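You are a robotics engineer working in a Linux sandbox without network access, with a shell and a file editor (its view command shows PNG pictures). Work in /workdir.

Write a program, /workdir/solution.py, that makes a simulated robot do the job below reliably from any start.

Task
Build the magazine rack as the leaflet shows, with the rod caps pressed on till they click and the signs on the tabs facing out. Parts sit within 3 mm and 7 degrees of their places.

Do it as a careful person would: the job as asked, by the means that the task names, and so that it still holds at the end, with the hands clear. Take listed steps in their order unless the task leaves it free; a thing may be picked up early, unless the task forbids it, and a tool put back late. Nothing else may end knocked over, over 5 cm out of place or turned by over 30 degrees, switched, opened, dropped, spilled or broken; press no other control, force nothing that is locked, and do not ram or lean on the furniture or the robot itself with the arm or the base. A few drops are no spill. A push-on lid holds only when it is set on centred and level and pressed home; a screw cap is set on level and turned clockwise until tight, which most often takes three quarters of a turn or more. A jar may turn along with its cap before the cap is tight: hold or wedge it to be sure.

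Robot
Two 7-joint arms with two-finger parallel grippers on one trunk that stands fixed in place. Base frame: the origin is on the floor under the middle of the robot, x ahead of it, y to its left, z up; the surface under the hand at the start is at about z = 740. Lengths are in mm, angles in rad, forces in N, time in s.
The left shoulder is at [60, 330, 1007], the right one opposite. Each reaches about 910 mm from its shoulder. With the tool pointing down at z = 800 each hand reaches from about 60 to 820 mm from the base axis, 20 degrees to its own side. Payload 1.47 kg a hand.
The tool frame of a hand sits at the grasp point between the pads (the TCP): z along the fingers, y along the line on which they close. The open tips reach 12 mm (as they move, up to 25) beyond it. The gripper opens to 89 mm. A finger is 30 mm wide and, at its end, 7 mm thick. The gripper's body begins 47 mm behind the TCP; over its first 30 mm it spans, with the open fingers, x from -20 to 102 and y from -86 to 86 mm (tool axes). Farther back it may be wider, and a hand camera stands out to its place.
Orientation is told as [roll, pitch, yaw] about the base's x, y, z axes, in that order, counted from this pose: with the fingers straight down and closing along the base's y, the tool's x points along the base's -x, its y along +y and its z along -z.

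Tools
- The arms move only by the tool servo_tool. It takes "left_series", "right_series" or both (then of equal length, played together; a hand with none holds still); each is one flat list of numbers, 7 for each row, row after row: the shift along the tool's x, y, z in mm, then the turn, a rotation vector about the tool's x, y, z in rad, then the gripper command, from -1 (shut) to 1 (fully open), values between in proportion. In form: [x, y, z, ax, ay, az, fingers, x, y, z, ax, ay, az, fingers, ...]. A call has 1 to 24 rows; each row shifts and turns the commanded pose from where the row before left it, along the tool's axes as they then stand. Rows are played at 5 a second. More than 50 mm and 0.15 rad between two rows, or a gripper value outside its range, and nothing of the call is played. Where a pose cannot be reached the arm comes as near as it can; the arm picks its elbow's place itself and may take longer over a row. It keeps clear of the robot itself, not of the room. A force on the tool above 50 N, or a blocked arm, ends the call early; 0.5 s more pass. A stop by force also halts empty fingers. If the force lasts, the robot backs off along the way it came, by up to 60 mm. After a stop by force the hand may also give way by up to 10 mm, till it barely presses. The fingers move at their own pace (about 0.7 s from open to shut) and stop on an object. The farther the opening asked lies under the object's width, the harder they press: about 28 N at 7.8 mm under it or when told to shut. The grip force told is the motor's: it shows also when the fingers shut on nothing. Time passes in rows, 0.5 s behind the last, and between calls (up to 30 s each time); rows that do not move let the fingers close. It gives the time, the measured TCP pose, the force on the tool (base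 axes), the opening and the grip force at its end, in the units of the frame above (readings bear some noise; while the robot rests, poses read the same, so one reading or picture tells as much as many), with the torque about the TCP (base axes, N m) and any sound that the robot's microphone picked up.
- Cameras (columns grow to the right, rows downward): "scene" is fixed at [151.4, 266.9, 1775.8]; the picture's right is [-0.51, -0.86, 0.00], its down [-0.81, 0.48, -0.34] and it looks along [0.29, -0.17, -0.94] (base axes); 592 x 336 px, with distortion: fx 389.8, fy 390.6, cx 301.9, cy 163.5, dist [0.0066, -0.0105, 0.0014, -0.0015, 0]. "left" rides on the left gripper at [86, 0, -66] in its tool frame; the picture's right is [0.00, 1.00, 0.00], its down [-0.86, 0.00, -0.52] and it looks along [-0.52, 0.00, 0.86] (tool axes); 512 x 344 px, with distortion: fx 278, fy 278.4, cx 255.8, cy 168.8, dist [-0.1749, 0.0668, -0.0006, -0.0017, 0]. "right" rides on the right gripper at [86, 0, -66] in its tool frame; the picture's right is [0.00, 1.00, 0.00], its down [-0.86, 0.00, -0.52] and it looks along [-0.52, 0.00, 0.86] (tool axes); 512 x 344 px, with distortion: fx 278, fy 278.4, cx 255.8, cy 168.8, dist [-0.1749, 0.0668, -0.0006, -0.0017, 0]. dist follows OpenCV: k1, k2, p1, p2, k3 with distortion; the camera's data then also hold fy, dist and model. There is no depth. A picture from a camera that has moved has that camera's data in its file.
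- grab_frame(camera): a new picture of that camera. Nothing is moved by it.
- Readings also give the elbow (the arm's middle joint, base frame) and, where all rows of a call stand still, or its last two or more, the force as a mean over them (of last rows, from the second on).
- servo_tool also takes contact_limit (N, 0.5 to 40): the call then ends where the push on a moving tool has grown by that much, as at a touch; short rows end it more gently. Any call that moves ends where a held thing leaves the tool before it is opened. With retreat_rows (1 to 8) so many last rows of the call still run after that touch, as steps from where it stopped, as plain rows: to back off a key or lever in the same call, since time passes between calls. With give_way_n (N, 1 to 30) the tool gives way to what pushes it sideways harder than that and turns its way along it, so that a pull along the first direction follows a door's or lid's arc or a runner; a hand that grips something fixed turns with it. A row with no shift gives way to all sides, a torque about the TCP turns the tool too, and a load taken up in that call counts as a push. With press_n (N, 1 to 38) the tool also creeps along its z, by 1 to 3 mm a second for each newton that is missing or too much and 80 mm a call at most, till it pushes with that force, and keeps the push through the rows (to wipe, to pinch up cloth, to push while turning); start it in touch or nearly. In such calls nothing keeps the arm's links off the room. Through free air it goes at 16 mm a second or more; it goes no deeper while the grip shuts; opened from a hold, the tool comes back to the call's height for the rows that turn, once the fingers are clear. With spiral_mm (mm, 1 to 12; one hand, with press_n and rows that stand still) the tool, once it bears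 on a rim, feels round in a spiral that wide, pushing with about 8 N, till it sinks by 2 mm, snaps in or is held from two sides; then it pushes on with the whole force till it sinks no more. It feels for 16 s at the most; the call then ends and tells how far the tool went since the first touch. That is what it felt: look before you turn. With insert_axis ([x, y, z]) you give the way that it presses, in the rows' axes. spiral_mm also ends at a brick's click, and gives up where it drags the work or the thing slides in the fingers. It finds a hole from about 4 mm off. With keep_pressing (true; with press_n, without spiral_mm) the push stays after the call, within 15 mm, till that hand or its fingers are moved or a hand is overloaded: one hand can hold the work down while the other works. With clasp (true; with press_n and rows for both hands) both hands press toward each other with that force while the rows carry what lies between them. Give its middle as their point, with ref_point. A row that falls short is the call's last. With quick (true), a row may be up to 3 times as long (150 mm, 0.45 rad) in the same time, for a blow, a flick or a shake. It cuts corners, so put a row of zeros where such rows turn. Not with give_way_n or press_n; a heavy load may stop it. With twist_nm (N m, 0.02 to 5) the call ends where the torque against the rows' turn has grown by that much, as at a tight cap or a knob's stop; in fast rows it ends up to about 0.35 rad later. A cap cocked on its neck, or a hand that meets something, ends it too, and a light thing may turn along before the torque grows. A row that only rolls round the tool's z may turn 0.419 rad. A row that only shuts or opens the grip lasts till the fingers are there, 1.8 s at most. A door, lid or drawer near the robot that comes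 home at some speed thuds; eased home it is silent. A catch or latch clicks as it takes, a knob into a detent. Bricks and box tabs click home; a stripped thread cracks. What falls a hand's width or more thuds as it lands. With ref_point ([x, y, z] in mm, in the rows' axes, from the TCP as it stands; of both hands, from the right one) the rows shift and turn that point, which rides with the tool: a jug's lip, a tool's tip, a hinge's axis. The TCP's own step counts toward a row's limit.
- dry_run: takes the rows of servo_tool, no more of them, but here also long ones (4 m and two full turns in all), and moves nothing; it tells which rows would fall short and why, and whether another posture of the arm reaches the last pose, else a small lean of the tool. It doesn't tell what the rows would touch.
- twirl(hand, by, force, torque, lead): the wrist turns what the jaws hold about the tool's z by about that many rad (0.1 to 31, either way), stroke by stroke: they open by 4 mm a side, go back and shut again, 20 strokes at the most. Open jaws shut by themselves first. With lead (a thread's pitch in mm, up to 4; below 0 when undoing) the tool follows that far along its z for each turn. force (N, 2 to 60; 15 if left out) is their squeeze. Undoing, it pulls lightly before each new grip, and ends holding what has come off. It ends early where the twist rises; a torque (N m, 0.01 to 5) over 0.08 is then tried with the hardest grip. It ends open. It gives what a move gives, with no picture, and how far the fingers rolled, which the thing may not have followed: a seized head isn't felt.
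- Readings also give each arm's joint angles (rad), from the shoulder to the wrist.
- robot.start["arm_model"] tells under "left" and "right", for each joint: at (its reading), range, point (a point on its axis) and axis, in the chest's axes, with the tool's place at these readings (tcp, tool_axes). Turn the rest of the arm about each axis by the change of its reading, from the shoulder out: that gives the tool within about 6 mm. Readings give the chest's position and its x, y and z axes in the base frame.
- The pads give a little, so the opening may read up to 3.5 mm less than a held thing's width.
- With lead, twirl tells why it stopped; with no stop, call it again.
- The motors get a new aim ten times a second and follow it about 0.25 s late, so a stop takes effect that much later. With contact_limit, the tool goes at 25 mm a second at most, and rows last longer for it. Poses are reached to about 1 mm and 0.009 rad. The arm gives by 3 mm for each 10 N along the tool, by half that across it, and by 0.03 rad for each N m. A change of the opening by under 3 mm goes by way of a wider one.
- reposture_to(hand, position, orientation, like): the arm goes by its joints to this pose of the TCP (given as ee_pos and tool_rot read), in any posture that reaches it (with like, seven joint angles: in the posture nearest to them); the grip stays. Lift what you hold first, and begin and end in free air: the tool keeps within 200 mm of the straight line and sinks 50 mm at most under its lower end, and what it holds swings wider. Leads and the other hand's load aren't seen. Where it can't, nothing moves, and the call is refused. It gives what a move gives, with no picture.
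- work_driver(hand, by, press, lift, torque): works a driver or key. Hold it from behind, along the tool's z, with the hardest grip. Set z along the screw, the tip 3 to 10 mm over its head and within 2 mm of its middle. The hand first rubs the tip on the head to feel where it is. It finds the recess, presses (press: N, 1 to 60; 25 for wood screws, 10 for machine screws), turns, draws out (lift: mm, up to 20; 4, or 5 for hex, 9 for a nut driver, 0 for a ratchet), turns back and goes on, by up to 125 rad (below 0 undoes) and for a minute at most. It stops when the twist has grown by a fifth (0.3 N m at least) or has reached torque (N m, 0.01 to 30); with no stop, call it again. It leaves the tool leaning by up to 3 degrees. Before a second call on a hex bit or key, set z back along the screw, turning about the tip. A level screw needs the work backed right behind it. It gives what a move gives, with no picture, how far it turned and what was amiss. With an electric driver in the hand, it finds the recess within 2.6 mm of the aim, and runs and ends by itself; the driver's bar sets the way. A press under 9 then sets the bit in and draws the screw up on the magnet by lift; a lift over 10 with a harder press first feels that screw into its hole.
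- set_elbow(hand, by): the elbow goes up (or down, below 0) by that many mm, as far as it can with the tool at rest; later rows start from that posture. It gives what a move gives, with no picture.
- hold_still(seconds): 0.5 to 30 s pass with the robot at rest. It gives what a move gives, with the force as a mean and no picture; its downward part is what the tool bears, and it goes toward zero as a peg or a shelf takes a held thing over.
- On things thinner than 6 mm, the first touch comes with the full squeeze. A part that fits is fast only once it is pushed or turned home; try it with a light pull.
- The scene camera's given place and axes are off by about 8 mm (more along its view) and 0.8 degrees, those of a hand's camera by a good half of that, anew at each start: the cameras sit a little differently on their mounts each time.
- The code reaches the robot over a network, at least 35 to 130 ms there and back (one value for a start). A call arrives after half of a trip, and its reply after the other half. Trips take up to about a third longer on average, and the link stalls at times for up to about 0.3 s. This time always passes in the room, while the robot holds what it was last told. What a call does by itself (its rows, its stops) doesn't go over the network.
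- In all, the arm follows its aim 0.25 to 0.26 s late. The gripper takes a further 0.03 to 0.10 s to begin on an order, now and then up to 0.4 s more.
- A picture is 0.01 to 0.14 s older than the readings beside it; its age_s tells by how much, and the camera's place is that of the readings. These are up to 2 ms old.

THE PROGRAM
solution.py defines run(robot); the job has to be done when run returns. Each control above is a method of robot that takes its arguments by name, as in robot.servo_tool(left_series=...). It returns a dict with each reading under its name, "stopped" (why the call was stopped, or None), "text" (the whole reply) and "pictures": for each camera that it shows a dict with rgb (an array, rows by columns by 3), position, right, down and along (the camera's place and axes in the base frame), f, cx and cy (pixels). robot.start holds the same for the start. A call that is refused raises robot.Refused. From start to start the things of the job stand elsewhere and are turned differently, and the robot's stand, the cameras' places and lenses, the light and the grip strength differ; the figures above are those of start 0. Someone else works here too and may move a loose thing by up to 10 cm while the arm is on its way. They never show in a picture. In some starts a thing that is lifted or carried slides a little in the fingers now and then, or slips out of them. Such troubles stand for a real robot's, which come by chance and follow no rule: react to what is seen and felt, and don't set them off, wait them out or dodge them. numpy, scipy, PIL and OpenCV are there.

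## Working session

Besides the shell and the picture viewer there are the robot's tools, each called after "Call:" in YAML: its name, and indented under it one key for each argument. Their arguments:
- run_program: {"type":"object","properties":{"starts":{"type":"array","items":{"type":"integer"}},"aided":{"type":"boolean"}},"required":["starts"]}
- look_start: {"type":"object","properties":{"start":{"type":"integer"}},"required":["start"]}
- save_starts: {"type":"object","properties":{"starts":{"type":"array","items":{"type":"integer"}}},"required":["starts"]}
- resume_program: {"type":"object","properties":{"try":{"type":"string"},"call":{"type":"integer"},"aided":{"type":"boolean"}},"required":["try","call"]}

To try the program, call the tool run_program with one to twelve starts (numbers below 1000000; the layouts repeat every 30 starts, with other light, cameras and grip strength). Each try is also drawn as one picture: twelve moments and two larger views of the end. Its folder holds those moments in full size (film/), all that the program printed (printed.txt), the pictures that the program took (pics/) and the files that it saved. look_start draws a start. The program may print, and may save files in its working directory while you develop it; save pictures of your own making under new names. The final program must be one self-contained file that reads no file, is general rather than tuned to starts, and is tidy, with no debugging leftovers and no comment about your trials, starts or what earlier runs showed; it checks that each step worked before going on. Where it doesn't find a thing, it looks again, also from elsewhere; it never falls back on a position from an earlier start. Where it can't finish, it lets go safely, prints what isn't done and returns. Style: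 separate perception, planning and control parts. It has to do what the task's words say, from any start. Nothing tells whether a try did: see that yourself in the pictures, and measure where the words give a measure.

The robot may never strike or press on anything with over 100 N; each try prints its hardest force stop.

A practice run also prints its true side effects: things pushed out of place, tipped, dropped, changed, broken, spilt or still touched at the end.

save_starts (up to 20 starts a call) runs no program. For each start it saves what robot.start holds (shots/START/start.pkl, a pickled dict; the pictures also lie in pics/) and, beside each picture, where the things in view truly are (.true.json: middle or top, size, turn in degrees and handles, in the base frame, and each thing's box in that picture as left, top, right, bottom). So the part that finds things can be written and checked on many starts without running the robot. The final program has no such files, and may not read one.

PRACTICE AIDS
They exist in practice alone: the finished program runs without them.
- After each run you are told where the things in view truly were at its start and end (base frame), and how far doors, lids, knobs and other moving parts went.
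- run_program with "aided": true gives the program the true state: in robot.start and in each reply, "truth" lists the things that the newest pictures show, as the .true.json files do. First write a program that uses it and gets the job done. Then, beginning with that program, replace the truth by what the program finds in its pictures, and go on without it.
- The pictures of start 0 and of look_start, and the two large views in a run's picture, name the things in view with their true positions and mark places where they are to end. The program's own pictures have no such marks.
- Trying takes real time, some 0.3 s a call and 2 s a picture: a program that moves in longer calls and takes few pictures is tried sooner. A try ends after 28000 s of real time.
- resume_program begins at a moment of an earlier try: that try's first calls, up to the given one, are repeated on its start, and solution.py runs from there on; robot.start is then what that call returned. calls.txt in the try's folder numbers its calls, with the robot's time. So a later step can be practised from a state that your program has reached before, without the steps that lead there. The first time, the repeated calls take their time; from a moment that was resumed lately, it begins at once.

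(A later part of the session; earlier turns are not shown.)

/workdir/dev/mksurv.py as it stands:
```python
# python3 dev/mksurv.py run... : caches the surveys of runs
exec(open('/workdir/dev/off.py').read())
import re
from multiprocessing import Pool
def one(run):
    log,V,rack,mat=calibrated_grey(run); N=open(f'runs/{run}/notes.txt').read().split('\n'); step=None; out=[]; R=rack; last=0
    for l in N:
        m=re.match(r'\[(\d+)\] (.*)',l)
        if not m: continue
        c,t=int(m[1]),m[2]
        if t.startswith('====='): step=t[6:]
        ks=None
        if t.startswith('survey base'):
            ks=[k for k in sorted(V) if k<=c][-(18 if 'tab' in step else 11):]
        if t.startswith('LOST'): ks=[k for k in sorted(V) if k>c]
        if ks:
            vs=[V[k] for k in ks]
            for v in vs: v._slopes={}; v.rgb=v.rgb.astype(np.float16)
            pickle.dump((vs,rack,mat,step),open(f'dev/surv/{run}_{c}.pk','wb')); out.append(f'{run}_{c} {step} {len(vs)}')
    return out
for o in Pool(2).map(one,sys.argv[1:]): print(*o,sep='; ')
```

```bash
cd /workdir; sed -n '/^40[0-9] /,/^425 /p' runs/054_start3/trace.txt | cut -c1-230; grep -n "blue tab" -A12 runs/054_start10/notes.txt | cut -c1-160 | head -30; cat dev/kin.py | head -60; cat dev/off.py
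```

```text
400 servo  t597.1 r n6 [493.9, -159.2, 1044.6] [  -0.1   11.3 -180. ] F[-0.3, 0.4, 0.8] T[0.03, 0.01, -0.02] g88.4 e1300
401 grab_ {'camera': 'right'}
402 dry_r  every row is in reach
403 servo  t599.2 r n6 [386.7, -239.7, 1066.7] [  -0.2   31.5 -179.9] F[-0.5, -0.1, -0.4] T[0.02, 0.0, 0.01] g88.4 e1200
404 grab_ {'camera': 'right'}
405 dry_r  every row is in reach
406 servo  t601.5 r n6 [493.8, -319.4, 1044.8] [   0.2   11.3 -179.9] F[0.0, -0.7, 0.0] T[-0.01, 0.0, -0.01] g88.4 e1297
407 grab_ {'camera': 'right'}
408 servo  t605.5 r n16 [450.6, -600.4, 1080.1] [ 0.1 -0.1 90.1] F[-0.3, -0.3, 0.2] T[0.02, 0.04, -0.02] g88.4 e1303
409 servo  t611.1 l n24 [312.6, -278.2, 989.8] [ 0.6 12.8  2.3] F[0.9, -0.1, -0.8] T[0.0, -0.03, 0.01] g88.7 e1117 left hand out of reach, approached as far as the arm can: row 24 (row 24: the arm is stretched; short by 12.0 mm an
410 set_e {'by': 200} t612.1 l n0 [312.4, -278.1, 989.5] [ 0.7 12.8  2.5] F[0.3, 0.9, 0.6] T[0.03, 0.03, 0.01] g88.7 e1117 left hand out of reach, approached as far as the arm can: row 1
411 dry_r  every row is in reach
412 servo  t614.1 l n3 [310.6, -281.2, 988.2] [ 0.1 13.   1.5] F[-0.3, 0.4, -0.1] T[0.02, 0.01, -0.02] g88.7 e1108
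413 grab_ {'camera': 'left'}
414 set_e {'by': 200} t615.2 l n0 [310.7, -281.3, 988.5] [ 0.1 13.   1.5] F[0.0, 0.5, -0.9] T[-0.03, 0.01, -0.02] g88.7 e1105 left hand out of reach, approached as far as the arm can: row 1
415 dry_r  left hand would fall short: row 1 (row 1: joint 4 at its end (1 is at the shoulder); short by 41.0 mm and 0.0 rad; another posture of the arm reaches the last pose)
416 set_e {'by': 200} t616.3 l n0 [310.8, -281.3, 988.5] [ 0.1 13.   1.5] F[-0.3, 0.3, -1.1] T[0.0, 0.0, 0.02] g88.7 e1105 left hand out of reach, approached as far as the arm can: row 1
417 dry_r  left hand would fall short: row 1 (row 1: joint 4 at its end (1 is at the shoulder); short by 111.0 mm and 0.0 rad; another posture of the arm reaches the last pose)
418 set_e {'by': 200} t617.4 l n0 [310.7, -281.3, 988.5] [ 0.1 13.   1.5] F[0.2, 0.4, -0.1] T[0.04, 0.05, 0.03] g88.7 e1105 left hand out of reach, approached as far as the arm can: row 1
419 dry_r  left hand would fall short: row 1 (row 1: joint 4 at its end (1 is at the shoulder); short by 182.0 mm and 0.0 rad; another posture of the arm reaches the last pose)
420 set_e {'by': 200} t618.5 l n0 [310.8, -281.2, 988.5] [ 0.1 13.   1.5] F[-0.1, 1.0, 0.1] T[0.0, 0.01, 0.0] g88.7 e1105 left hand out of reach, approached as far as the arm can: row 1
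421 dry_r  left hand would fall short: row 1 (row 1: joint 4 at its end (1 is at the shoulder); short by 252.0 mm and 0.0 rad; another posture of the arm reaches the last pose)
422 set_e {'by': 200} t619.8 l n0 [310.7, -281.3, 988.5] [ 0.1 13.   1.5] F[0.3, -0.8, -0.6] T[0.02, -0.03, 0.0] g88.7 e1105 left hand out of reach, approached as far as the arm can: row 1
423 dry_r  left hand would fall short: row 1 (row 1: joint 4 at its end (1 is at the shoulder); short by 322.0 mm and 0.0 rad; another posture of the arm reaches the last pose)
424 set_e {'by': 200} t620.9 l n0 [310.8, -281.3, 988.5] [ 0.1 13.   1.5] F[-0.7, 0.3, 0.0] T[0.0, 0.0, 0.0] g88.7 e1105 left hand out of reach, approached as far as the arm can: row 1
425 dry_r  left hand would fall short: row 1 (row 1: joint 4 at its end (1 is at the shoulder); short by 392.0 mm and 0.0 rad; another posture of the arm reaches the last pose)
168:[431] ===== blue tab
169-[434] cand [ 405.11 -167.8   748.34    0.05   -0.01   89.7 ] 1.0
170:[436] close blue tab [-109.24 -227.9   -20.43    0.06    0.     89.37] 1.0
171-[440] grip 0 31.8 [-0.26  0.88 -1.67  0.2   0.35 -0.14]
172:[445] Looking again, since the blue tab has left the fingers
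173:[485] Stopped at: blue tab, since the left hand did not get through: out of reach.
import numpy as np, pickle
from scipy.spatial.transform import Rotation as Rot
from scipy.optimize import least_squares
R0=np.diag([-1.,1.,-1.])
def rpy(r=0,p=0,y=0): return Rot.from_euler('xyz',[r,p,y]).as_matrix()@R0
def deg(r=0,p=0,y=0): return rpy(*np.radians([r,p,y]))
class Kin:
    def __init__(s,start,h):
        m=start['arm_model'][h]; c=np.array(start['chest position'])
        s.q0=np.array(m['at']); s.rng=np.array(m['range']); s.pt=np.array(m['point'])+c
        s.ax=np.array(m['axis']); s.ax/=np.linalg.norm(s.ax,axis=1)[:,None]
        s.tcp=np.array(m['tcp'])+c; s.R=Rot.from_matrix(np.array(m['tool_axes']).T).as_matrix()
    def fk(s,q):
        R=np.eye(3);t=np.zeros(3);P=[];A=[]
        for i in range(7):
            P.append(R@s.pt[i]+t);A.append(R@s.ax[i])
            Q=Rot.from_rotvec(s.ax[i]*(q[i]-s.q0[i])).as_matrix()
            t=t+R@(s.pt[i]-Q@s.pt[i]);R=R@Q
        return R@s.tcp+t,R@s.R,np.array(P),np.array(A)
    def ik(s,p,R,q,w=1.):
        def f(q):
            a,b,P,A=s.fk(q)
            return np.r_[a-p,300*Rot.from_matrix(b@R.T).as_rotvec(),w*0.01*(1400-P[3,2]),w*20*np.maximum(0,np.maximum(q-s.rng[:,1],s.rng[:,0]-q)+0.3)]
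        r=least_squares(f,np.clip(q,s.rng[:,0]+.01,s.rng[:,1]-.01),bounds=(s.rng[:,0],s.rng[:,1]))
        return r.x,np.linalg.norm(r.fun[:6]),s.fk(r.x)[2]
if __name__=='__main__':
    np.set_printoptions(precision=2,suppress=True,linewidth=200)
    st=pickle.load(open('shots/0/start.pkl','rb'))
    K={h:Kin(st,h) for h in ('left','right')}
    for s in range(1,30,3):
        d=pickle.load(open(f'shots/{s}/start.pkl','rb'))
        for h in K: print(s,h,K[h].fk(d[h+'_joint angles'])[0]-d[h+'_ee_pos'],d[h+'_joint angles'],d[h+'_elbow'])
    def best(h,p,R):
        o=[]
        for j7 in (-2.5,0,2.5):
          for j1 in (-.8,0,.8):
            q,e,P=K[h].ik(np.array(p,float),R,np.array([j1,-.2,0,1.5,0,1.4,j7]))
            o.append((round(e/3),-P[3,2],q,P))
        o.sort(key=lambda x:x[:2]); return f'err {o[0][0]*3} q {o[0][2]} elbow {o[0][3][3].round()} wrist {o[0][3][4].round()}'
    for B in ([415,210],[465,10],[515,160],[415,60]):
        x,y=B; print(B)
        for n,h,p,R in [('brd','left',[x,y+355,874],deg(0,0,180)),('brdup','left',[x,y+355,1080],deg(0,0,180)),('slot','left',[x,y-84,880],deg(0,0,180)),
            ('rod','right',[x+120,y-360,780],deg(0,-15,90)),('rodin','right',[x+125,y-100,850],deg(0,-15,90)),('rodin','right',[x-100,y-100,850],deg(0,-15,90)),
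            ('cap','left',[x-25,y-299,775],deg(0,0,-90)),('capon','left',[x-100,y+100,850],deg(0,0,-90)),('capon','left',[x+125,y+100,850],deg(0,0,-90)),
            ('tabR','right',[x-110,y-354,790],deg(0,-20,0)),('tabR','right',[x-135,y+63,800],deg(0,-20,0)),('tabL','left',[x-110,y-354,790],deg(0,-20,0)),('tabL','left',[x-135,y+63,800],deg(0,-20,0))]:
            print('  ',n,h,p,best(h,p,R))
# offline helpers
import glob,pickle,sys,time,os
exec(''.join(open(f).read() for f in sorted(glob.glob('/workdir/src/[1-9]*.py'))))
np.set_printoptions(precision=2,suppress=True,linewidth=200)
def P6(p): return np.r_[p.p,Rotation.from_matrix(p.axes).as_euler('xyz',degrees=True)].round(2)
def oldview(f,cam,h):
    p=pickle.load(open(f,'rb'));r=p['read']
    return View(p,cam,at(*r[h+'_ee_pos'],*np.degrees(r[h+'_tool_rot']))@FINGERS_DOWN,r[h+'_finger_gap'])
def draw(v,items=(),s=2,gam=.7,crop=None,label=''):
    im=(255*(np.clip(v.rgb,0,255)/255)**gam).astype(np.uint8)[...,::-1].copy(); im[v.free==0,0]=90
    im=cv2.resize(im,None,fx=s,fy=s,interpolation=cv2.INTER_CUBIC);allp=[]
    for k,(sh,po) in enumerate(items):
        px=v.project(sh.placed(po,v).points);allp.append(px)
        for u in ((px+.5)*s-.5): cv2.circle(im,(int(u[0]*16),int(u[1]*16)),12,[(0,255,0),(255,255,0),(255,0,255)][k%3],-1,cv2.LINE_AA,4)
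    if crop and allp:
        a=np.concatenate(allp);lo=np.maximum(a.min(0)-crop,0)*s;hi=(a.max(0)+crop)*s; im=im[int(lo[1]):int(hi[1]),int(lo[0]):int(hi[0])].copy()
    if im.size==0: im=np.zeros((20,20,3),np.uint8)
    cv2.putText(im,str(label),(2,12),0,.45,(0,255,255))
    return im
def pack(ims,cols,f='/tmp/a.png'):
    R=[]
    for k in range(0,len(ims),cols):
        r=ims[k:k+cols];h=max(i.shape[0] for i in r); R.append(np.hstack([np.pad(i,((0,h-i.shape[0]),(0,4),(0,0))) for i in r]))
    w=max(i.shape[1] for i in R); cv2.imwrite(f,np.vstack([np.pad(i,((0,4),(0,w-i.shape[1]),(0,0))) for i in R]))
def load(run):
    """views by call number"""
    log=pickle.load(open(f'/workdir/runs/{run}/log.pk','rb')); cams={'left':Camera(),'right':Camera()}; rd={}; V={}
    for i,(n,k,r) in enumerate(log):
        if isinstance(r,str): continue
        rd.update(r)
        if n=='grab_frame' and k['camera']!='scene':
            h=k['camera']; V[i]=View(r['pictures'][h],cams[h],at(*rd[h+'_ee_pos'],*np.degrees(rd[h+'_tool_rot']))@FINGERS_DOWN,rd[h+'_finger_gap']); V[i].side=h; V[i].gap=rd[h+'_finger_gap']
    for v in V.values(): v.update()
    return log,V
def note(*a): print(*a)

def calibrated(run):
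    log,V=load(run); ks=sorted(V)[:10]; vs=[V[k] for k in ks]
    rack=calibrate(vs,find_base(vs[0]).pose).pose
    for v in V.values(): v.update(); v.free=v._free_of_fingers(v.gap)
    return log,V,rack
ALLB={**{k:DIVIDER for k in (-1,0,1)},**{k:END_BOARD for k in (-2,2)}}
def calibrated_grey(run):
    log,V,rack=calibrated(run); mat=rack@at(z=-20); ks=sorted(V)
    for side in ('left','right'):
        vs=[V[k] for k in ks[:10] if V[k].side==side]; g=grey_of_mat(vs,mat)
        for k in ks[10:]:
            if V[k].side==side: V[k].rgb=(V[k].rgb/g).astype(np.float32); V[k]._slopes={}
    return log,V,rack,mat
def survey(name):
    vs,rack,mat,step=pickle.load(open(f'/workdir/dev/surv/{name}.pk','rb'))
    for v in vs: v.rgb=v.rgb.astype(np.float32)
    b=Builder.__new__(Builder); S=b.steps(); k=[s.name for s in S].index(step); b.built=[(s.part,s.place) for s in S[:k] if s.part]
    f=refit_base(nearest_views(vs,rack@(-80,0,0),4),b.base_shape(),rack)
    return vs,mat,(f.pose if f.quality>GOOD_FIT else rack),b.built,S[k]
```

```bash
cd /workdir; cat > /tmp/slips.py <<'EOF'
import glob,re,os
for d in sorted(glob.glob('runs/0[2-5]*')):
    if not os.path.exists(d+'/notes.txt') or not os.path.exists(d+'/trace.txt'): continue
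    N=open(d+'/notes.txt').read().split('\n'); T=open(d+'/trace.txt').read().split('\n')
    for l in T:
        if 'the held thing left' in l:
            c=int(l.split()[0]); step=[x for x in N if '=====' in x and int(x[1:x.index(']')])<c]
            if any('DROP' in x and 0<=c-int(x[1:x.index(']')])<=2 for x in N): continue
            if step and 'tab' in step[-1]: print(d[5:],step[-1], l[:150])
EOF
python3 /tmp/slips.py; sed -n '/^44[0-6] /p' runs/054_start10/trace.txt | cut -c1-330
```

```text
021_start10 [379] ===== pink tab 390 servo  t596.1 l n20 [396.2, -54.0, 974.1] [ -0.1 -12.9  -0.1] F[1.2, 0.5, 1.5] T[-0.06, 0.15, -0.03] g0.1 e1300 heard: thud stopped in row 10 (lef
022_start7 [413] ===== blue tab 425 servo  t664.6 l n19 [277.2, -3.0, 904.4] [  0.1 -12.9   0.1] F[0.1, 0.1, -0.6] T[-0.01, 0.02, 0.02] g0.0 e1305 heard: thud stopped in row 16 (left
024_start17 [477] ===== blue tab 489 servo  t726.4 l n19 [296.6, -69.3, 976.4] [  0.  -12.9  -1.5] F[1.1, -0.9, 0.9] T[-0.01, 0.16, -0.01] g0.0 e1304 stopped in row 10 (left hand): th
033_start3 [157] ===== green tab 295 servo {'contact_limit': 3} t489.4 r n18 [396.0, -274.8, 793.0] [   0.1    0.2 -179.8] F[-0.2, -0.4, -0.1] T[0.02, -0.01, -0.01] g0.0 e1304 stopped
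033_start3 [157] ===== green tab 350 servo  t587.6 r n4 [395.5, -263.8, 778.1] [  -1.5   -3.7 -174.6] F[1.0, -0.4, 0.7] T[0.0, -0.03, 0.0] g0.2 e1302 stopped in row 4 (right hand): th
034_start13 [25] ===== green tab 194 servo  t269.5 r n24 [348.4, -35.6, 853.0] [  -0.7   -4.5 -171. ] F[0.2, -0.5, -0.6] T[0.02, -0.02, 0.01] g0.0 e1300 stopped in row 4 (right hand):
036_start43 [924] ===== green tab 938 servo  t1416.4 r n22 [271.0, 1.7, 849.8] [  0.  -13.1   0.2] F[-0.3, -0.2, 0.1] T[0.0, -0.01, 0.04] g0.0 e1305 stopped in row 11 (right hand): the
054_start10 [431] ===== blue tab 443 servo  t665.5 l n14 [373.3, -111.3, 848.7] [ -0.1 -12.8   0.2] F[1.4, -0.2, 0.0] T[-0.09, 0.12, -0.01] g0.1 e1268 stopped in row 8 (left hand): th
440 servo  t662.0 l n2 [398.5, -166.7, 792.5] [ -0.2 -12.6  -0.5] F[-0.2, -1.0, -0.8] T[0.0, 0.03, 0.06] g31.8 e1220
441 grab_ {'camera': 'left'}
442 servo  t663.3 l n3 [400.0, -166.9, 816.6] [ -0.2 -12.6  -0.5] F[0.1, 0.5, 0.3] T[-0.01, -0.01, -0.01] g31.8 e1229
443 servo  t665.5 l n14 [373.3, -111.3, 848.7] [ -0.1 -12.8   0.2] F[1.4, -0.2, 0.0] T[-0.09, 0.12, -0.01] g0.1 e1268 stopped in row 8 (left hand): the held thing left the tool; the commanded pose is now the measured one
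444 servo  t666.9 l n2 [371.7, -113.4, 849.7] [ -0.2 -12.7  -0.1] F[-0.1, -0.4, -0.6] T[-0.04, -0.02, 0.0] g47.6 e1268
445 servo  t668.0 l n2 [371.7, -113.4, 849.6] [ -0.2 -12.7  -0.1] F[-0.8, -0.1, 0.7] T[0.03, 0.0, 0.0] g47.6 e1268
446 servo  t670.4 l n9 [371.3, -112.5, 971.4] [ -0.2 -12.7  -0.1] F[-0.2, 0.2, -0.5] T[0.0, 0.02, -0.05] g47.6 e1288
```

View /workdir/runs/054_start1/film.png

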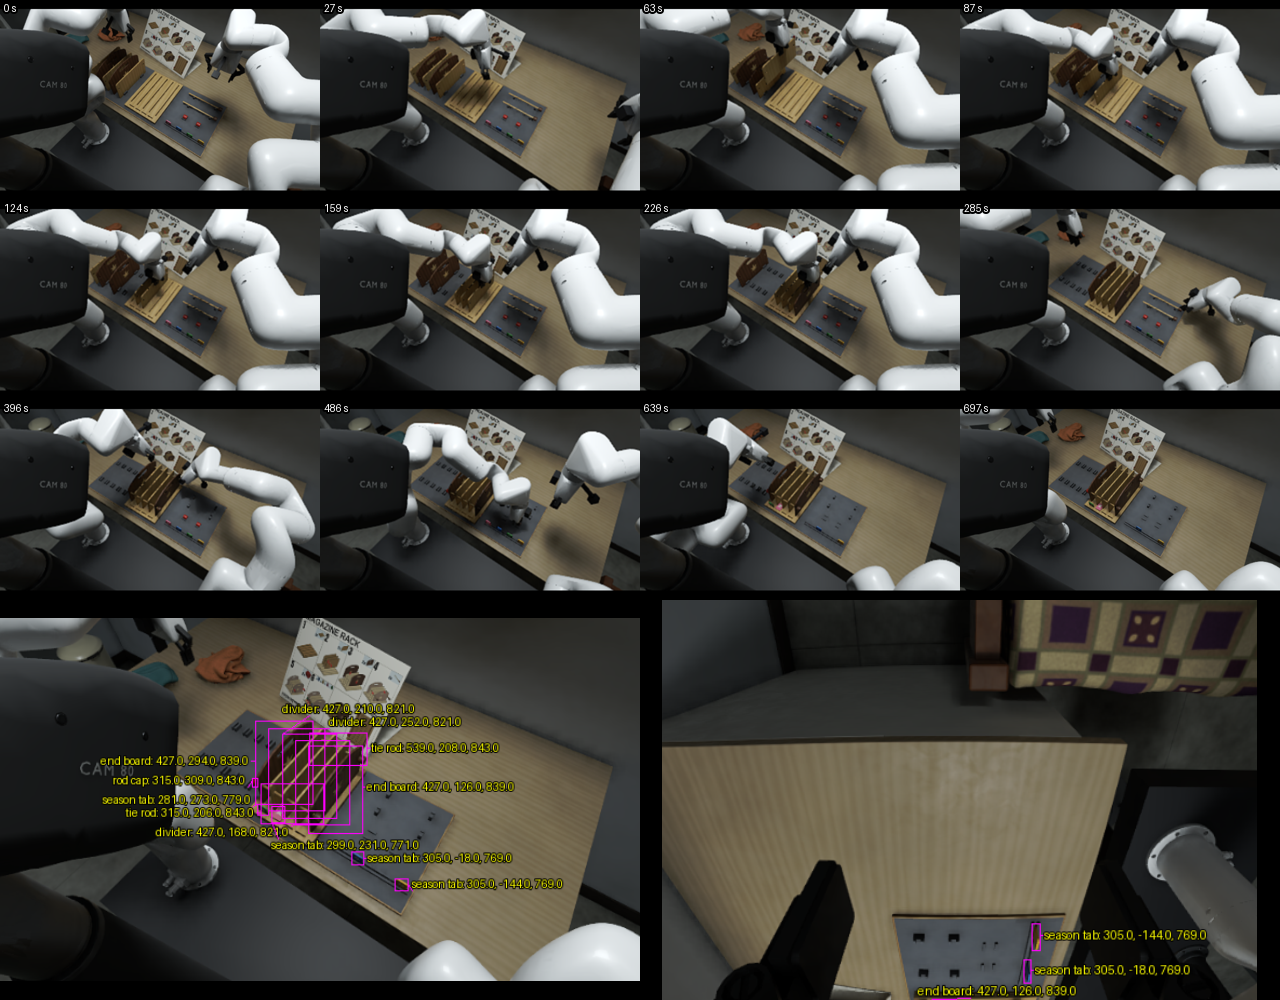

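```bash
cd /workdir; grep -h -A2 reversal runs/0[3-5]*/notes.txt | grep -v '^--' | cut -c1-110 | paste - - - | grep sign | sed 's/  */ /g' | cut -c1-170; python3 -W ignore dev/mksurv.py 054_start1 054_start3 054_start7 054_start27; cat src/3_vision.py | sed -n 1,261p
```

```text
[220] reversal [np.float64(0.85), np.float64(0.8)]	[220] stray [-137.56 -78.1 21.48 -0.03 -0.18 90.41] 0.85	[220] sign 0.1
[316] reversal [np.float64(0.7), np.float64(0.65)]	[316] stray [-133.51 26.33 17.82 -0.98 -22.85 89.67] 0.7	[316] sign 0.075
[466] reversal [np.float64(0.98), np.float64(0.88)]	[466] stray [-101.42 -350.7 12.51 105.03 -1.54 90.1 ] 0.98	[466] sign 0.075
[518] reversal [np.float64(0.98), np.float64(0.88)]	[518] stray [-103.59 -336.37 13.04 105.54 -2.3 92.43] 0.98	[518] sign 0.077
[570] reversal [np.float64(0.98), np.float64(0.87)]	[570] stray [-105.53 -325.51 13.41 106.22 -2.27 91.68] 0.98	[570] sign 0.077
[622] reversal [np.float64(0.99), np.float64(0.87)]	[622] stray [-105.99 -306.64 13.36 106.68 -1.22 89.08] 0.99	[622] sign 0.076
[290] reversal [np.float64(0.55), np.float64(0.5)]	[290] stray [-120.84 63.37 11.27 20.48 0.92 -90.86] 0.55	[290] sign 0.07
[223] reversal [np.float64(0.85), np.float64(0.91)]	[223] stray [-134.43 63.49 17.63 19.74 -0.59 90.14] 0.91	[223] sign 0.102
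[282] reversal [np.float64(0.97), np.float64(0.81)]	[282] stray [ -89.49 -264.68 4.03 93.86 0.1 89.92] 0.97	[282] sign 0.049
[341] reversal [np.float64(0.98), np.float64(0.89)]	[341] stray [ -91.56 -324.65 4.06 93.82 -1.57 95.07] 0.98	[341] sign 0.057
[394] reversal [np.float64(0.99), np.float64(0.87)]	[394] stray [ -92.86 -316.1 4.71 94.03 -0.11 91.34] 0.99	[394] sign 0.056
[193] reversal [np.float64(0.88), np.float64(0.86)]	[193] stray [-136.59 -126.73 1.35 0.17 1.04 89.85] 0.88	[193] sign 0.105
[373] reversal [np.float64(0.84), np.float64(0.81)]	[373] stray [-136.92 -47.66 21.56 0.8 -1.42 -89.19] 0.84	[373] sign 0.067
[105] reversal [np.float64(0.99), np.float64(0.87)]	[105] stray [-108.3 -290.43 13.19 106.69 -0.35 89.84] 0.99	[105] sign 0.067
[183] reversal [np.float64(0.99), np.float64(0.89)]	[183] stray [ -72.37 -174.3 2.86 90.17 4.66 9.32] 0.99	[183] sign 0.062
[260] reversal [np.float64(0.99), np.float64(0.89)]	[260] stray [ -74.55 -190.53 3.02 90.46 5.12 3.28] 0.99	[260] sign 0.061
[331] reversal [np.float64(0.98), np.float64(0.88)]	[331] stray [ -73.98 -183.48 2.93 90.59 5.19 2.9 ] 0.98	[331] sign 0.06
[409] reversal [np.float64(0.99), np.float64(0.86)]	[409] stray [ -48.77 -271.85 1.93 86.48 1.63 -79.61] 0.99	[409] sign 0.057
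[486] reversal [np.float64(0.99), np.float64(0.86)]	[486] stray [ -49.36 -333.93 1.75 87.68 1.25 -90.22] 0.99	[486] sign 0.058
[562] reversal [np.float64(0.99), np.float64(0.86)]	[562] stray [ -50. -254.95 2.06 88.89 0.15 -90.31] 0.99	[562] sign 0.056
[640] reversal [np.float64(0.99), np.float64(0.86)]	[640] stray [ -52.3 -334.24 1.74 87.8 1.48 -89.92] 0.99	[640] sign 0.061
[718] reversal [np.float64(0.98), np.float64(0.87)]	[718] stray [ -40.2 -254.53 1.54 86.82 0.81 -90.03] 0.98	[718] sign 0.057
[797] reversal [np.float64(0.98), np.float64(0.87)]	[797] stray [ -50.79 -334.74 1.57 88.09 1.76 -90.19] 0.98	[797] sign 0.06
[262] reversal [np.float64(0.98), np.float64(0.86)]	[262] stray [-166.7 -42.67 4.37 104.78 10.6 -122.87] 0.98	[262] sign 0.013
[340] reversal [np.float64(0.95), np.float64(0.82)]	[340] stray [ -51.12 -265.8 1.5 84.95 -1.73 -90.4 ] 0.95	[340] sign 0.006
[459] reversal [np.float64(0.91), np.float64(0.88)]	[459] stray [-136.67 -66.55 21.21 -0.25 -0.56 90.95] 0.91	[459] sign 0.077
[396] stray [-107.72 -186.48 27. 123.42 -62.94 -41.66] 0.15	[396] sign 0.07	[304] reversal [np.float64(0.76), np.float64(0.76)]
[465] sign 0.055	[480] reversal [np.float64(0.76), np.float64(0.71)]	[480] stray [-137.16 -46.52 21.56 0.37 -1.21 -89.78] 0.76
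[480] sign 0.082	[600] reversal [np.float64(0.88), np.float64(0.82)]	[600] stray [-133.65 -56.02 17.79 -0.67 -23.13 91.18] 0.88
[600] sign 0.072	[425] reversal [np.float64(0.93), np.float64(0.93)]	[425] stray [-136.97 -141.51 40.38 179.95 0.06 -89.85] 0.93
[425] sign 0.007	[636] reversal [np.float64(0.7), np.float64(0.68)]	[636] stray [-138.99 -220.66 41.79 179.81 -0.65 -88.48] 0.7
[636] sign 0.088		
054_start1_465 pink tab 18
054_start3_425 pink tab 18
054_start7_110 divider 2 11; 054_start7_186 divider 2 11; 054_start7_636 green tab 18
054_start27_480 yellow tab 18; 054_start27_600 blue tab 18
# ---------------------------------------------------------------------------------------------
# Perception: cameras and the fitting of outlines
# ---------------------------------------------------------------------------------------------

BRIGHT = np.float32([0.5, 0.4, 0.1])
LUMA = np.float32([0.3, 0.59, 0.11])
GAMMA = 2.2
GOOD_FIT = 0.6                     # the share of an outline that lies on edges when the thing is found,
FAIR_FIT = 0.4                     # and the share that will do where it is known to be


class Camera:
    """A hand camera, with what is known of the errors in its given place and of its colour cast."""

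    def __init__(self):
        self.mount_error = np.zeros(6)
        self.offsets = []
        self.grey = np.ones(3, np.float32)

    def note_offset(self, given_tool, read_tool):
        self.offsets.append(np.r_[given_tool.p - read_tool.p, rotvec_of(given_tool.axes @ read_tool.axes.T)])

    def tool_pose(self, given_tool):
        offset = np.median(self.offsets, axis=0)
        return Pose(given_tool.p - offset[:3], rotation(-offset[3:]) @ given_tool.axes)


class View:
    """One picture of a hand camera."""

    def __init__(self, picture, camera, read_tool, gap):
        self.rgb = picture["rgb"].astype(np.float32) / camera.grey
        self.focal = np.array([picture["f"], picture.get("fy", picture["f"])])
        self.centre = np.array([picture["cx"], picture["cy"]])
        self.distortion = picture.get("dist", np.zeros(5))
        axes = np.array([picture["right"], picture["down"], picture["along"]]).T
        self.given_tool = Pose(picture["position"], rotation(rotvec_of(axes))) @ CAMERA_MOUNT.inv()
        self.camera = camera
        camera.note_offset(self.given_tool, read_tool)
        self.update()
        self.free = self._free_of_fingers(gap)
        self._slopes = {}

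    def update(self):
        self.tool = self.camera.tool_pose(self.given_tool)
        self.pose = (self.tool @ CAMERA_MOUNT).nudged(self.camera.mount_error)

    def _free_of_fingers(self, gap):
        covered = np.ones(self.rgb.shape[:2], np.uint8)
        covered[5:-5, 5:-5] = 0
        tip = tip_reach(gap) - 1.3
        for sections in (((0, 0, 8), (17, 0, 9)), ((17, 0, 13), (40, -1, 14)), ((36, -1, 18), (62, -gap / 6, 34))):
            corners = np.array([(x, gap / 2 + y, tip - back) for back, *ys in sections for y in ys for x in (-16, 17)])
            for side in (1, -1):
                pixels = self.project(self.tool @ (corners * (1, side, 1)))
                cv2.fillConvexPoly(covered, cv2.convexHull(np.round(pixels).astype(np.int32)), 1)
        return 1 - cv2.dilate(covered, np.ones((5, 5), np.uint8))

    def project(self, points, pose=None):
        """Pixels of points in the base frame."""
        local = (pose or self.pose).inv() @ points
        depth = np.maximum(local[..., 2], 1e-3)
        x, y = np.clip(local[..., 0] / depth, -2, 2), np.clip(local[..., 1] / depth, -2, 2)
        k1, k2, p1, p2, k3 = self.distortion
        r2 = x * x + y * y
        gain = 1 + r2 * (k1 + r2 * (k2 + r2 * k3))
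        u = x * gain + 2 * p1 * x * y + p2 * (r2 + 2 * x * x)
        v = y * gain + 2 * p2 * x * y + p1 * (r2 + 2 * y * y)
        return np.stack([u, v], -1) * self.focal + self.centre

    def on_plane(self, pixel, plane):
        """The point of a plane that a pixel shows, in the plane's frame."""
        lens = np.array([[self.focal[0], 0, self.centre[0]], [0, self.focal[1], self.centre[1]], [0, 0, 1]])
        flat = cv2.undistortPoints(np.float64(pixel).reshape(1, 1, 2), lens, np.float64(self.distortion))
        eye = plane.inv() @ self.pose
        ray = eye.axes @ np.r_[flat.ravel(), 1]
        return eye.p - ray * eye.p[2] / min(ray[2], -1e-3)

    @staticmethod
    def sample(image, pixels, how=cv2.INTER_LINEAR):
        flat = pixels.reshape(-1, 2).astype(np.float32)
        table = np.resize(flat, (len(flat) // 256 + 1, 256, 2))
        values = cv2.remap(image, table, None, how, borderMode=cv2.BORDER_REPLICATE)
        return values.reshape(-1, *image.shape[2:])[:len(flat)].reshape(*pixels.shape[:-1], *image.shape[2:])

    def shows(self, pixels):
        return self.sample(self.free, pixels, cv2.INTER_NEAREST) > 0

    def colours(self, points):
        """The colours at those of the points that are in view."""
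        pixels = self.project(points)
        return self.sample(self.rgb, pixels)[self.shows(pixels)]

    def from_above(self, plane, xs, ys):
        """The picture as it falls on a plane's grid (rows along x), and where it is valid."""
        pixels = self.project(plane @ grid(xs, ys)).reshape(len(xs), len(ys), 2)
        return self.sample(self.rgb, pixels), self.shows(pixels)

    def layers(self, tint):
        return self.rgb if tint is None else (self.rgb @ np.float32(tint))[..., None]

    def slopes(self, tint):
        """Change per pixel to the right and downward, as a share of the brightness there."""
        key = None if tint is None else tuple(tint)
        if key not in self._slopes:
            smooth = cv2.GaussianBlur(self.layers(tint), (0, 0), 0.8).reshape(*self.free.shape, -1)
            level = cv2.GaussianBlur(self.rgb @ BRIGHT, (0, 0), 2)[..., None] + 15
            self._slopes[key] = [np.gradient(smooth, axis=axis) / level for axis in (1, 0)]
        return self._slopes[key]

    @cached_property
    def sharpness(self):
        """The slopes without their gentle part, which comes from soft shadows."""
        return np.linalg.norm([slope - cv2.GaussianBlur(slope, (0, 0), 2) for slope in self.slopes(None)], axis=(0, -1))


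class Outline(NamedTuple):
    """Short pieces of edge: where they lie, which way they run and which way is outside."""
    points: np.ndarray
    along: np.ndarray
    outward: np.ndarray

    def placed(self, pose):
        return Outline(pose @ self.points, self.along @ pose.axes.T, self.outward @ pose.axes.T)

    def only(self, keep):
        return Outline(*(part[keep] for part in self))

    def seen_in(self, view):
        """Pixels, directions and outward normals in a picture."""
        pixels = view.project(self.points)
        along = unit(view.project(self.points + 0.5 * self.along) - pixels)
        normal = along[:, ::-1] * (1, -1)
        outside = ((view.project(self.points + 0.5 * self.outward) - pixels) * normal).sum(1)
        return pixels, along, normal * np.where(outside < 0, -1, 1)[:, None]


def joined(outlines):
    return Outline(*(np.concatenate(parts) for parts in zip(*outlines)))


def edge(a, b, outward, step):
    a, b = np.array(a, float), np.array(b, float)
    count = max(1, int(round(np.linalg.norm(b - a) / step)))
    share = (np.arange(count)[:, None] + 0.5) / count
    return Outline(a + share * (b - a), np.tile(unit(b - a), (count, 1)), np.tile(outward, (count, 1)).astype(float))


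def silhouette(vertices, eye, step):
    """The outline of a convex body as seen from a point."""
    middle = vertices.mean(0)
    forward = unit(middle - eye)
    across = np.linalg.svd(forward[None])[2][1:]
    rays = vertices - eye
    ring = vertices[ConvexHull(rays @ across.T / np.maximum(rays @ forward, 1)[:, None]).vertices]
    pieces = []
    for a, b in zip(ring, np.roll(ring, -1, 0)):
        outward = unit(np.cross(b - a, a - eye))
        pieces.append(edge(a, b, outward * np.sign(outward @ (a - middle)), step))
    return joined(pieces)


class Shape(NamedTuple):
    """How a thing looks: its outline for an eye in its frame, and a tint that is stronger inside it."""
    outline: Callable
    tint: object = None

    def placed(self, pose, view):
        return self.outline(pose.inv() @ view.pose.p).placed(pose)


class Found(NamedTuple):
    pose: Pose
    quality: float


def edge_strength(view, shape, pose, shifts):
    """How well the outline lies on edges of the picture, for each of many shifts of the pose."""
    outline = shape.placed(pose, view)
    _, along, normal = outline.seen_in(view)
    pixels = view.project(outline.points + shifts[:, None])
    right, down = (view.sample(slope, pixels) for slope in view.slopes(shape.tint))
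    across = right * normal[:, :1] + down * normal[:, 1:]
    lengthwise = np.linalg.norm(right * along[:, :1] + down * along[:, 1:], axis=-1)
    across = np.linalg.norm(across, axis=-1) if shape.tint is None else -across[..., 0]
    strength = np.maximum(across - lengthwise, 0)
    shown = view.shows(pixels)
    return (shown * strength / (strength + 0.06)).sum(1) / np.maximum(shown.sum(1), max(0.5 * shown.shape[1], 1))


def search(views, shape, poses, shifts):
    """For each shift (in the poses' own axes), the best of the poses; the best fitting come first."""
    scores = np.array([np.mean([edge_strength(view, shape, pose, shifts @ pose.axes.T) for view in views], axis=0)
                       for pose in poses])
    best = scores.max(0)
    for index in np.argsort(-best):
        yield Found(poses[scores[:, index].argmax()] @ Pose(shifts[index]), best[index])


def nearby_edges(view, outline, tint, reach):
    """The edges of a picture within so many pixels of an outline: pixels, normals, found, in view."""
    pixels, along, normal = outline.seen_in(view)
    offsets = span(reach + 2, 0.5)
    line = pixels[:, None] + normal[:, None] * offsets[:, None]
    strip = np.stack([line + side * along[:, None] for side in (-1, 0, 1)])
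    colours = view.sample(view.rgb, strip, cv2.INTER_CUBIC).mean(0)
    level = (colours @ BRIGHT).mean(1)
    if reach < 3 and (tint is None or tint is BRIGHT):     # a lens blurs linear light, so edges lie true in that
        scale = level[:, None, None] + 5
        colours = scale / GAMMA * (np.maximum(colours, 0) / scale) ** GAMMA
    slope = 2 * ndimage.gaussian_filter1d(colours, 1.2, axis=1, order=1, mode="nearest")
    slope = np.linalg.norm(slope, axis=-1) / 1.7 if tint is None else -slope @ np.float32(tint)
    before, here, after = slope[:, 3:-5], slope[:, 4:-4], slope[:, 5:-3]
    peaks = np.where((here >= before) & (here > after), here, 0)
    pick = np.arange(len(pixels)), np.argmax(peaks * np.exp(-0.5 * (offsets[4:-4] / reach) ** 2), axis=1)
    bend = np.minimum(before[pick] - 2 * here[pick] + after[pick], -1e-6)
    offset = offsets[4:-4][pick[1]] + 0.25 * np.clip((before[pick] - after[pick]) / bend, -2, 2)
    shown = view.shows(pixels)
    found = shown & (peaks[pick] > 1.5 + 0.02 * level)
    return pixels + normal * offset[:, None], normal, found, shown


def solve(misses, start, slack, softness, worth=60):
    """Robust least squares on misses in pixels, with each unknown held near 0 by its slack.

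    Neighbouring misses err alike, so together they count as no more than `worth` measurements.
    """
    values = start.copy()
    base = misses(values)
    if len(base) < 4:
        return values
    nudges = np.minimum(slack, 1) * 1e-2
    slopes = np.stack([(misses(values + step) - base) / size for step, size in zip(np.diag(nudges), nudges)], 1)
    trust = min(1.0, worth / len(base)) / 0.25 ** 2
    for _ in range(8):
        miss = base + slopes @ (values - start)
        weighted = slopes.T * (trust / (1 + (miss / softness) ** 2))
        values = values - np.linalg.solve(weighted @ slopes + np.diag(slack ** -2.0),
                                          weighted @ miss + values / slack ** 2)
    return values


def fit(views, shape, guess, slack, reaches=(4, 2.5, 1.5)):
    """Lays a shape on the pictures' edges. The slack is how far off the guess may be (mm and degrees)."""
    slack = np.r_[slack[:3], np.radians(slack[3:]), 0.2] + 1e-4
    values = np.zeros(7)
    for reach in reaches:
        pose = guess.nudged(values)
        outlines = [shape.outline(pose.inv() @ view.pose.p) for view in views]
        edges = [nearby_edges(view, outline.placed(pose), shape.tint, reach) for view, outline in zip(views, outlines)]

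        def misses(trial):
            moved = guess.nudged(trial)
            return np.concatenate([((view.project(moved @ outline.points) - pixels) * normal).sum(1)[found] + trial[6]
                                   for view, outline, (pixels, normal, found, _) in zip(views, outlines, edges)])

        values = solve(misses, values, slack, softness=reach / 4)
    expected = sum(max(shown.sum(), 0.4 * len(shown)) for *_, shown in edges)
    return Found(guess.nudged(values), np.sum(np.abs(misses(values)) < 0.7) / max(expected, 1))
```

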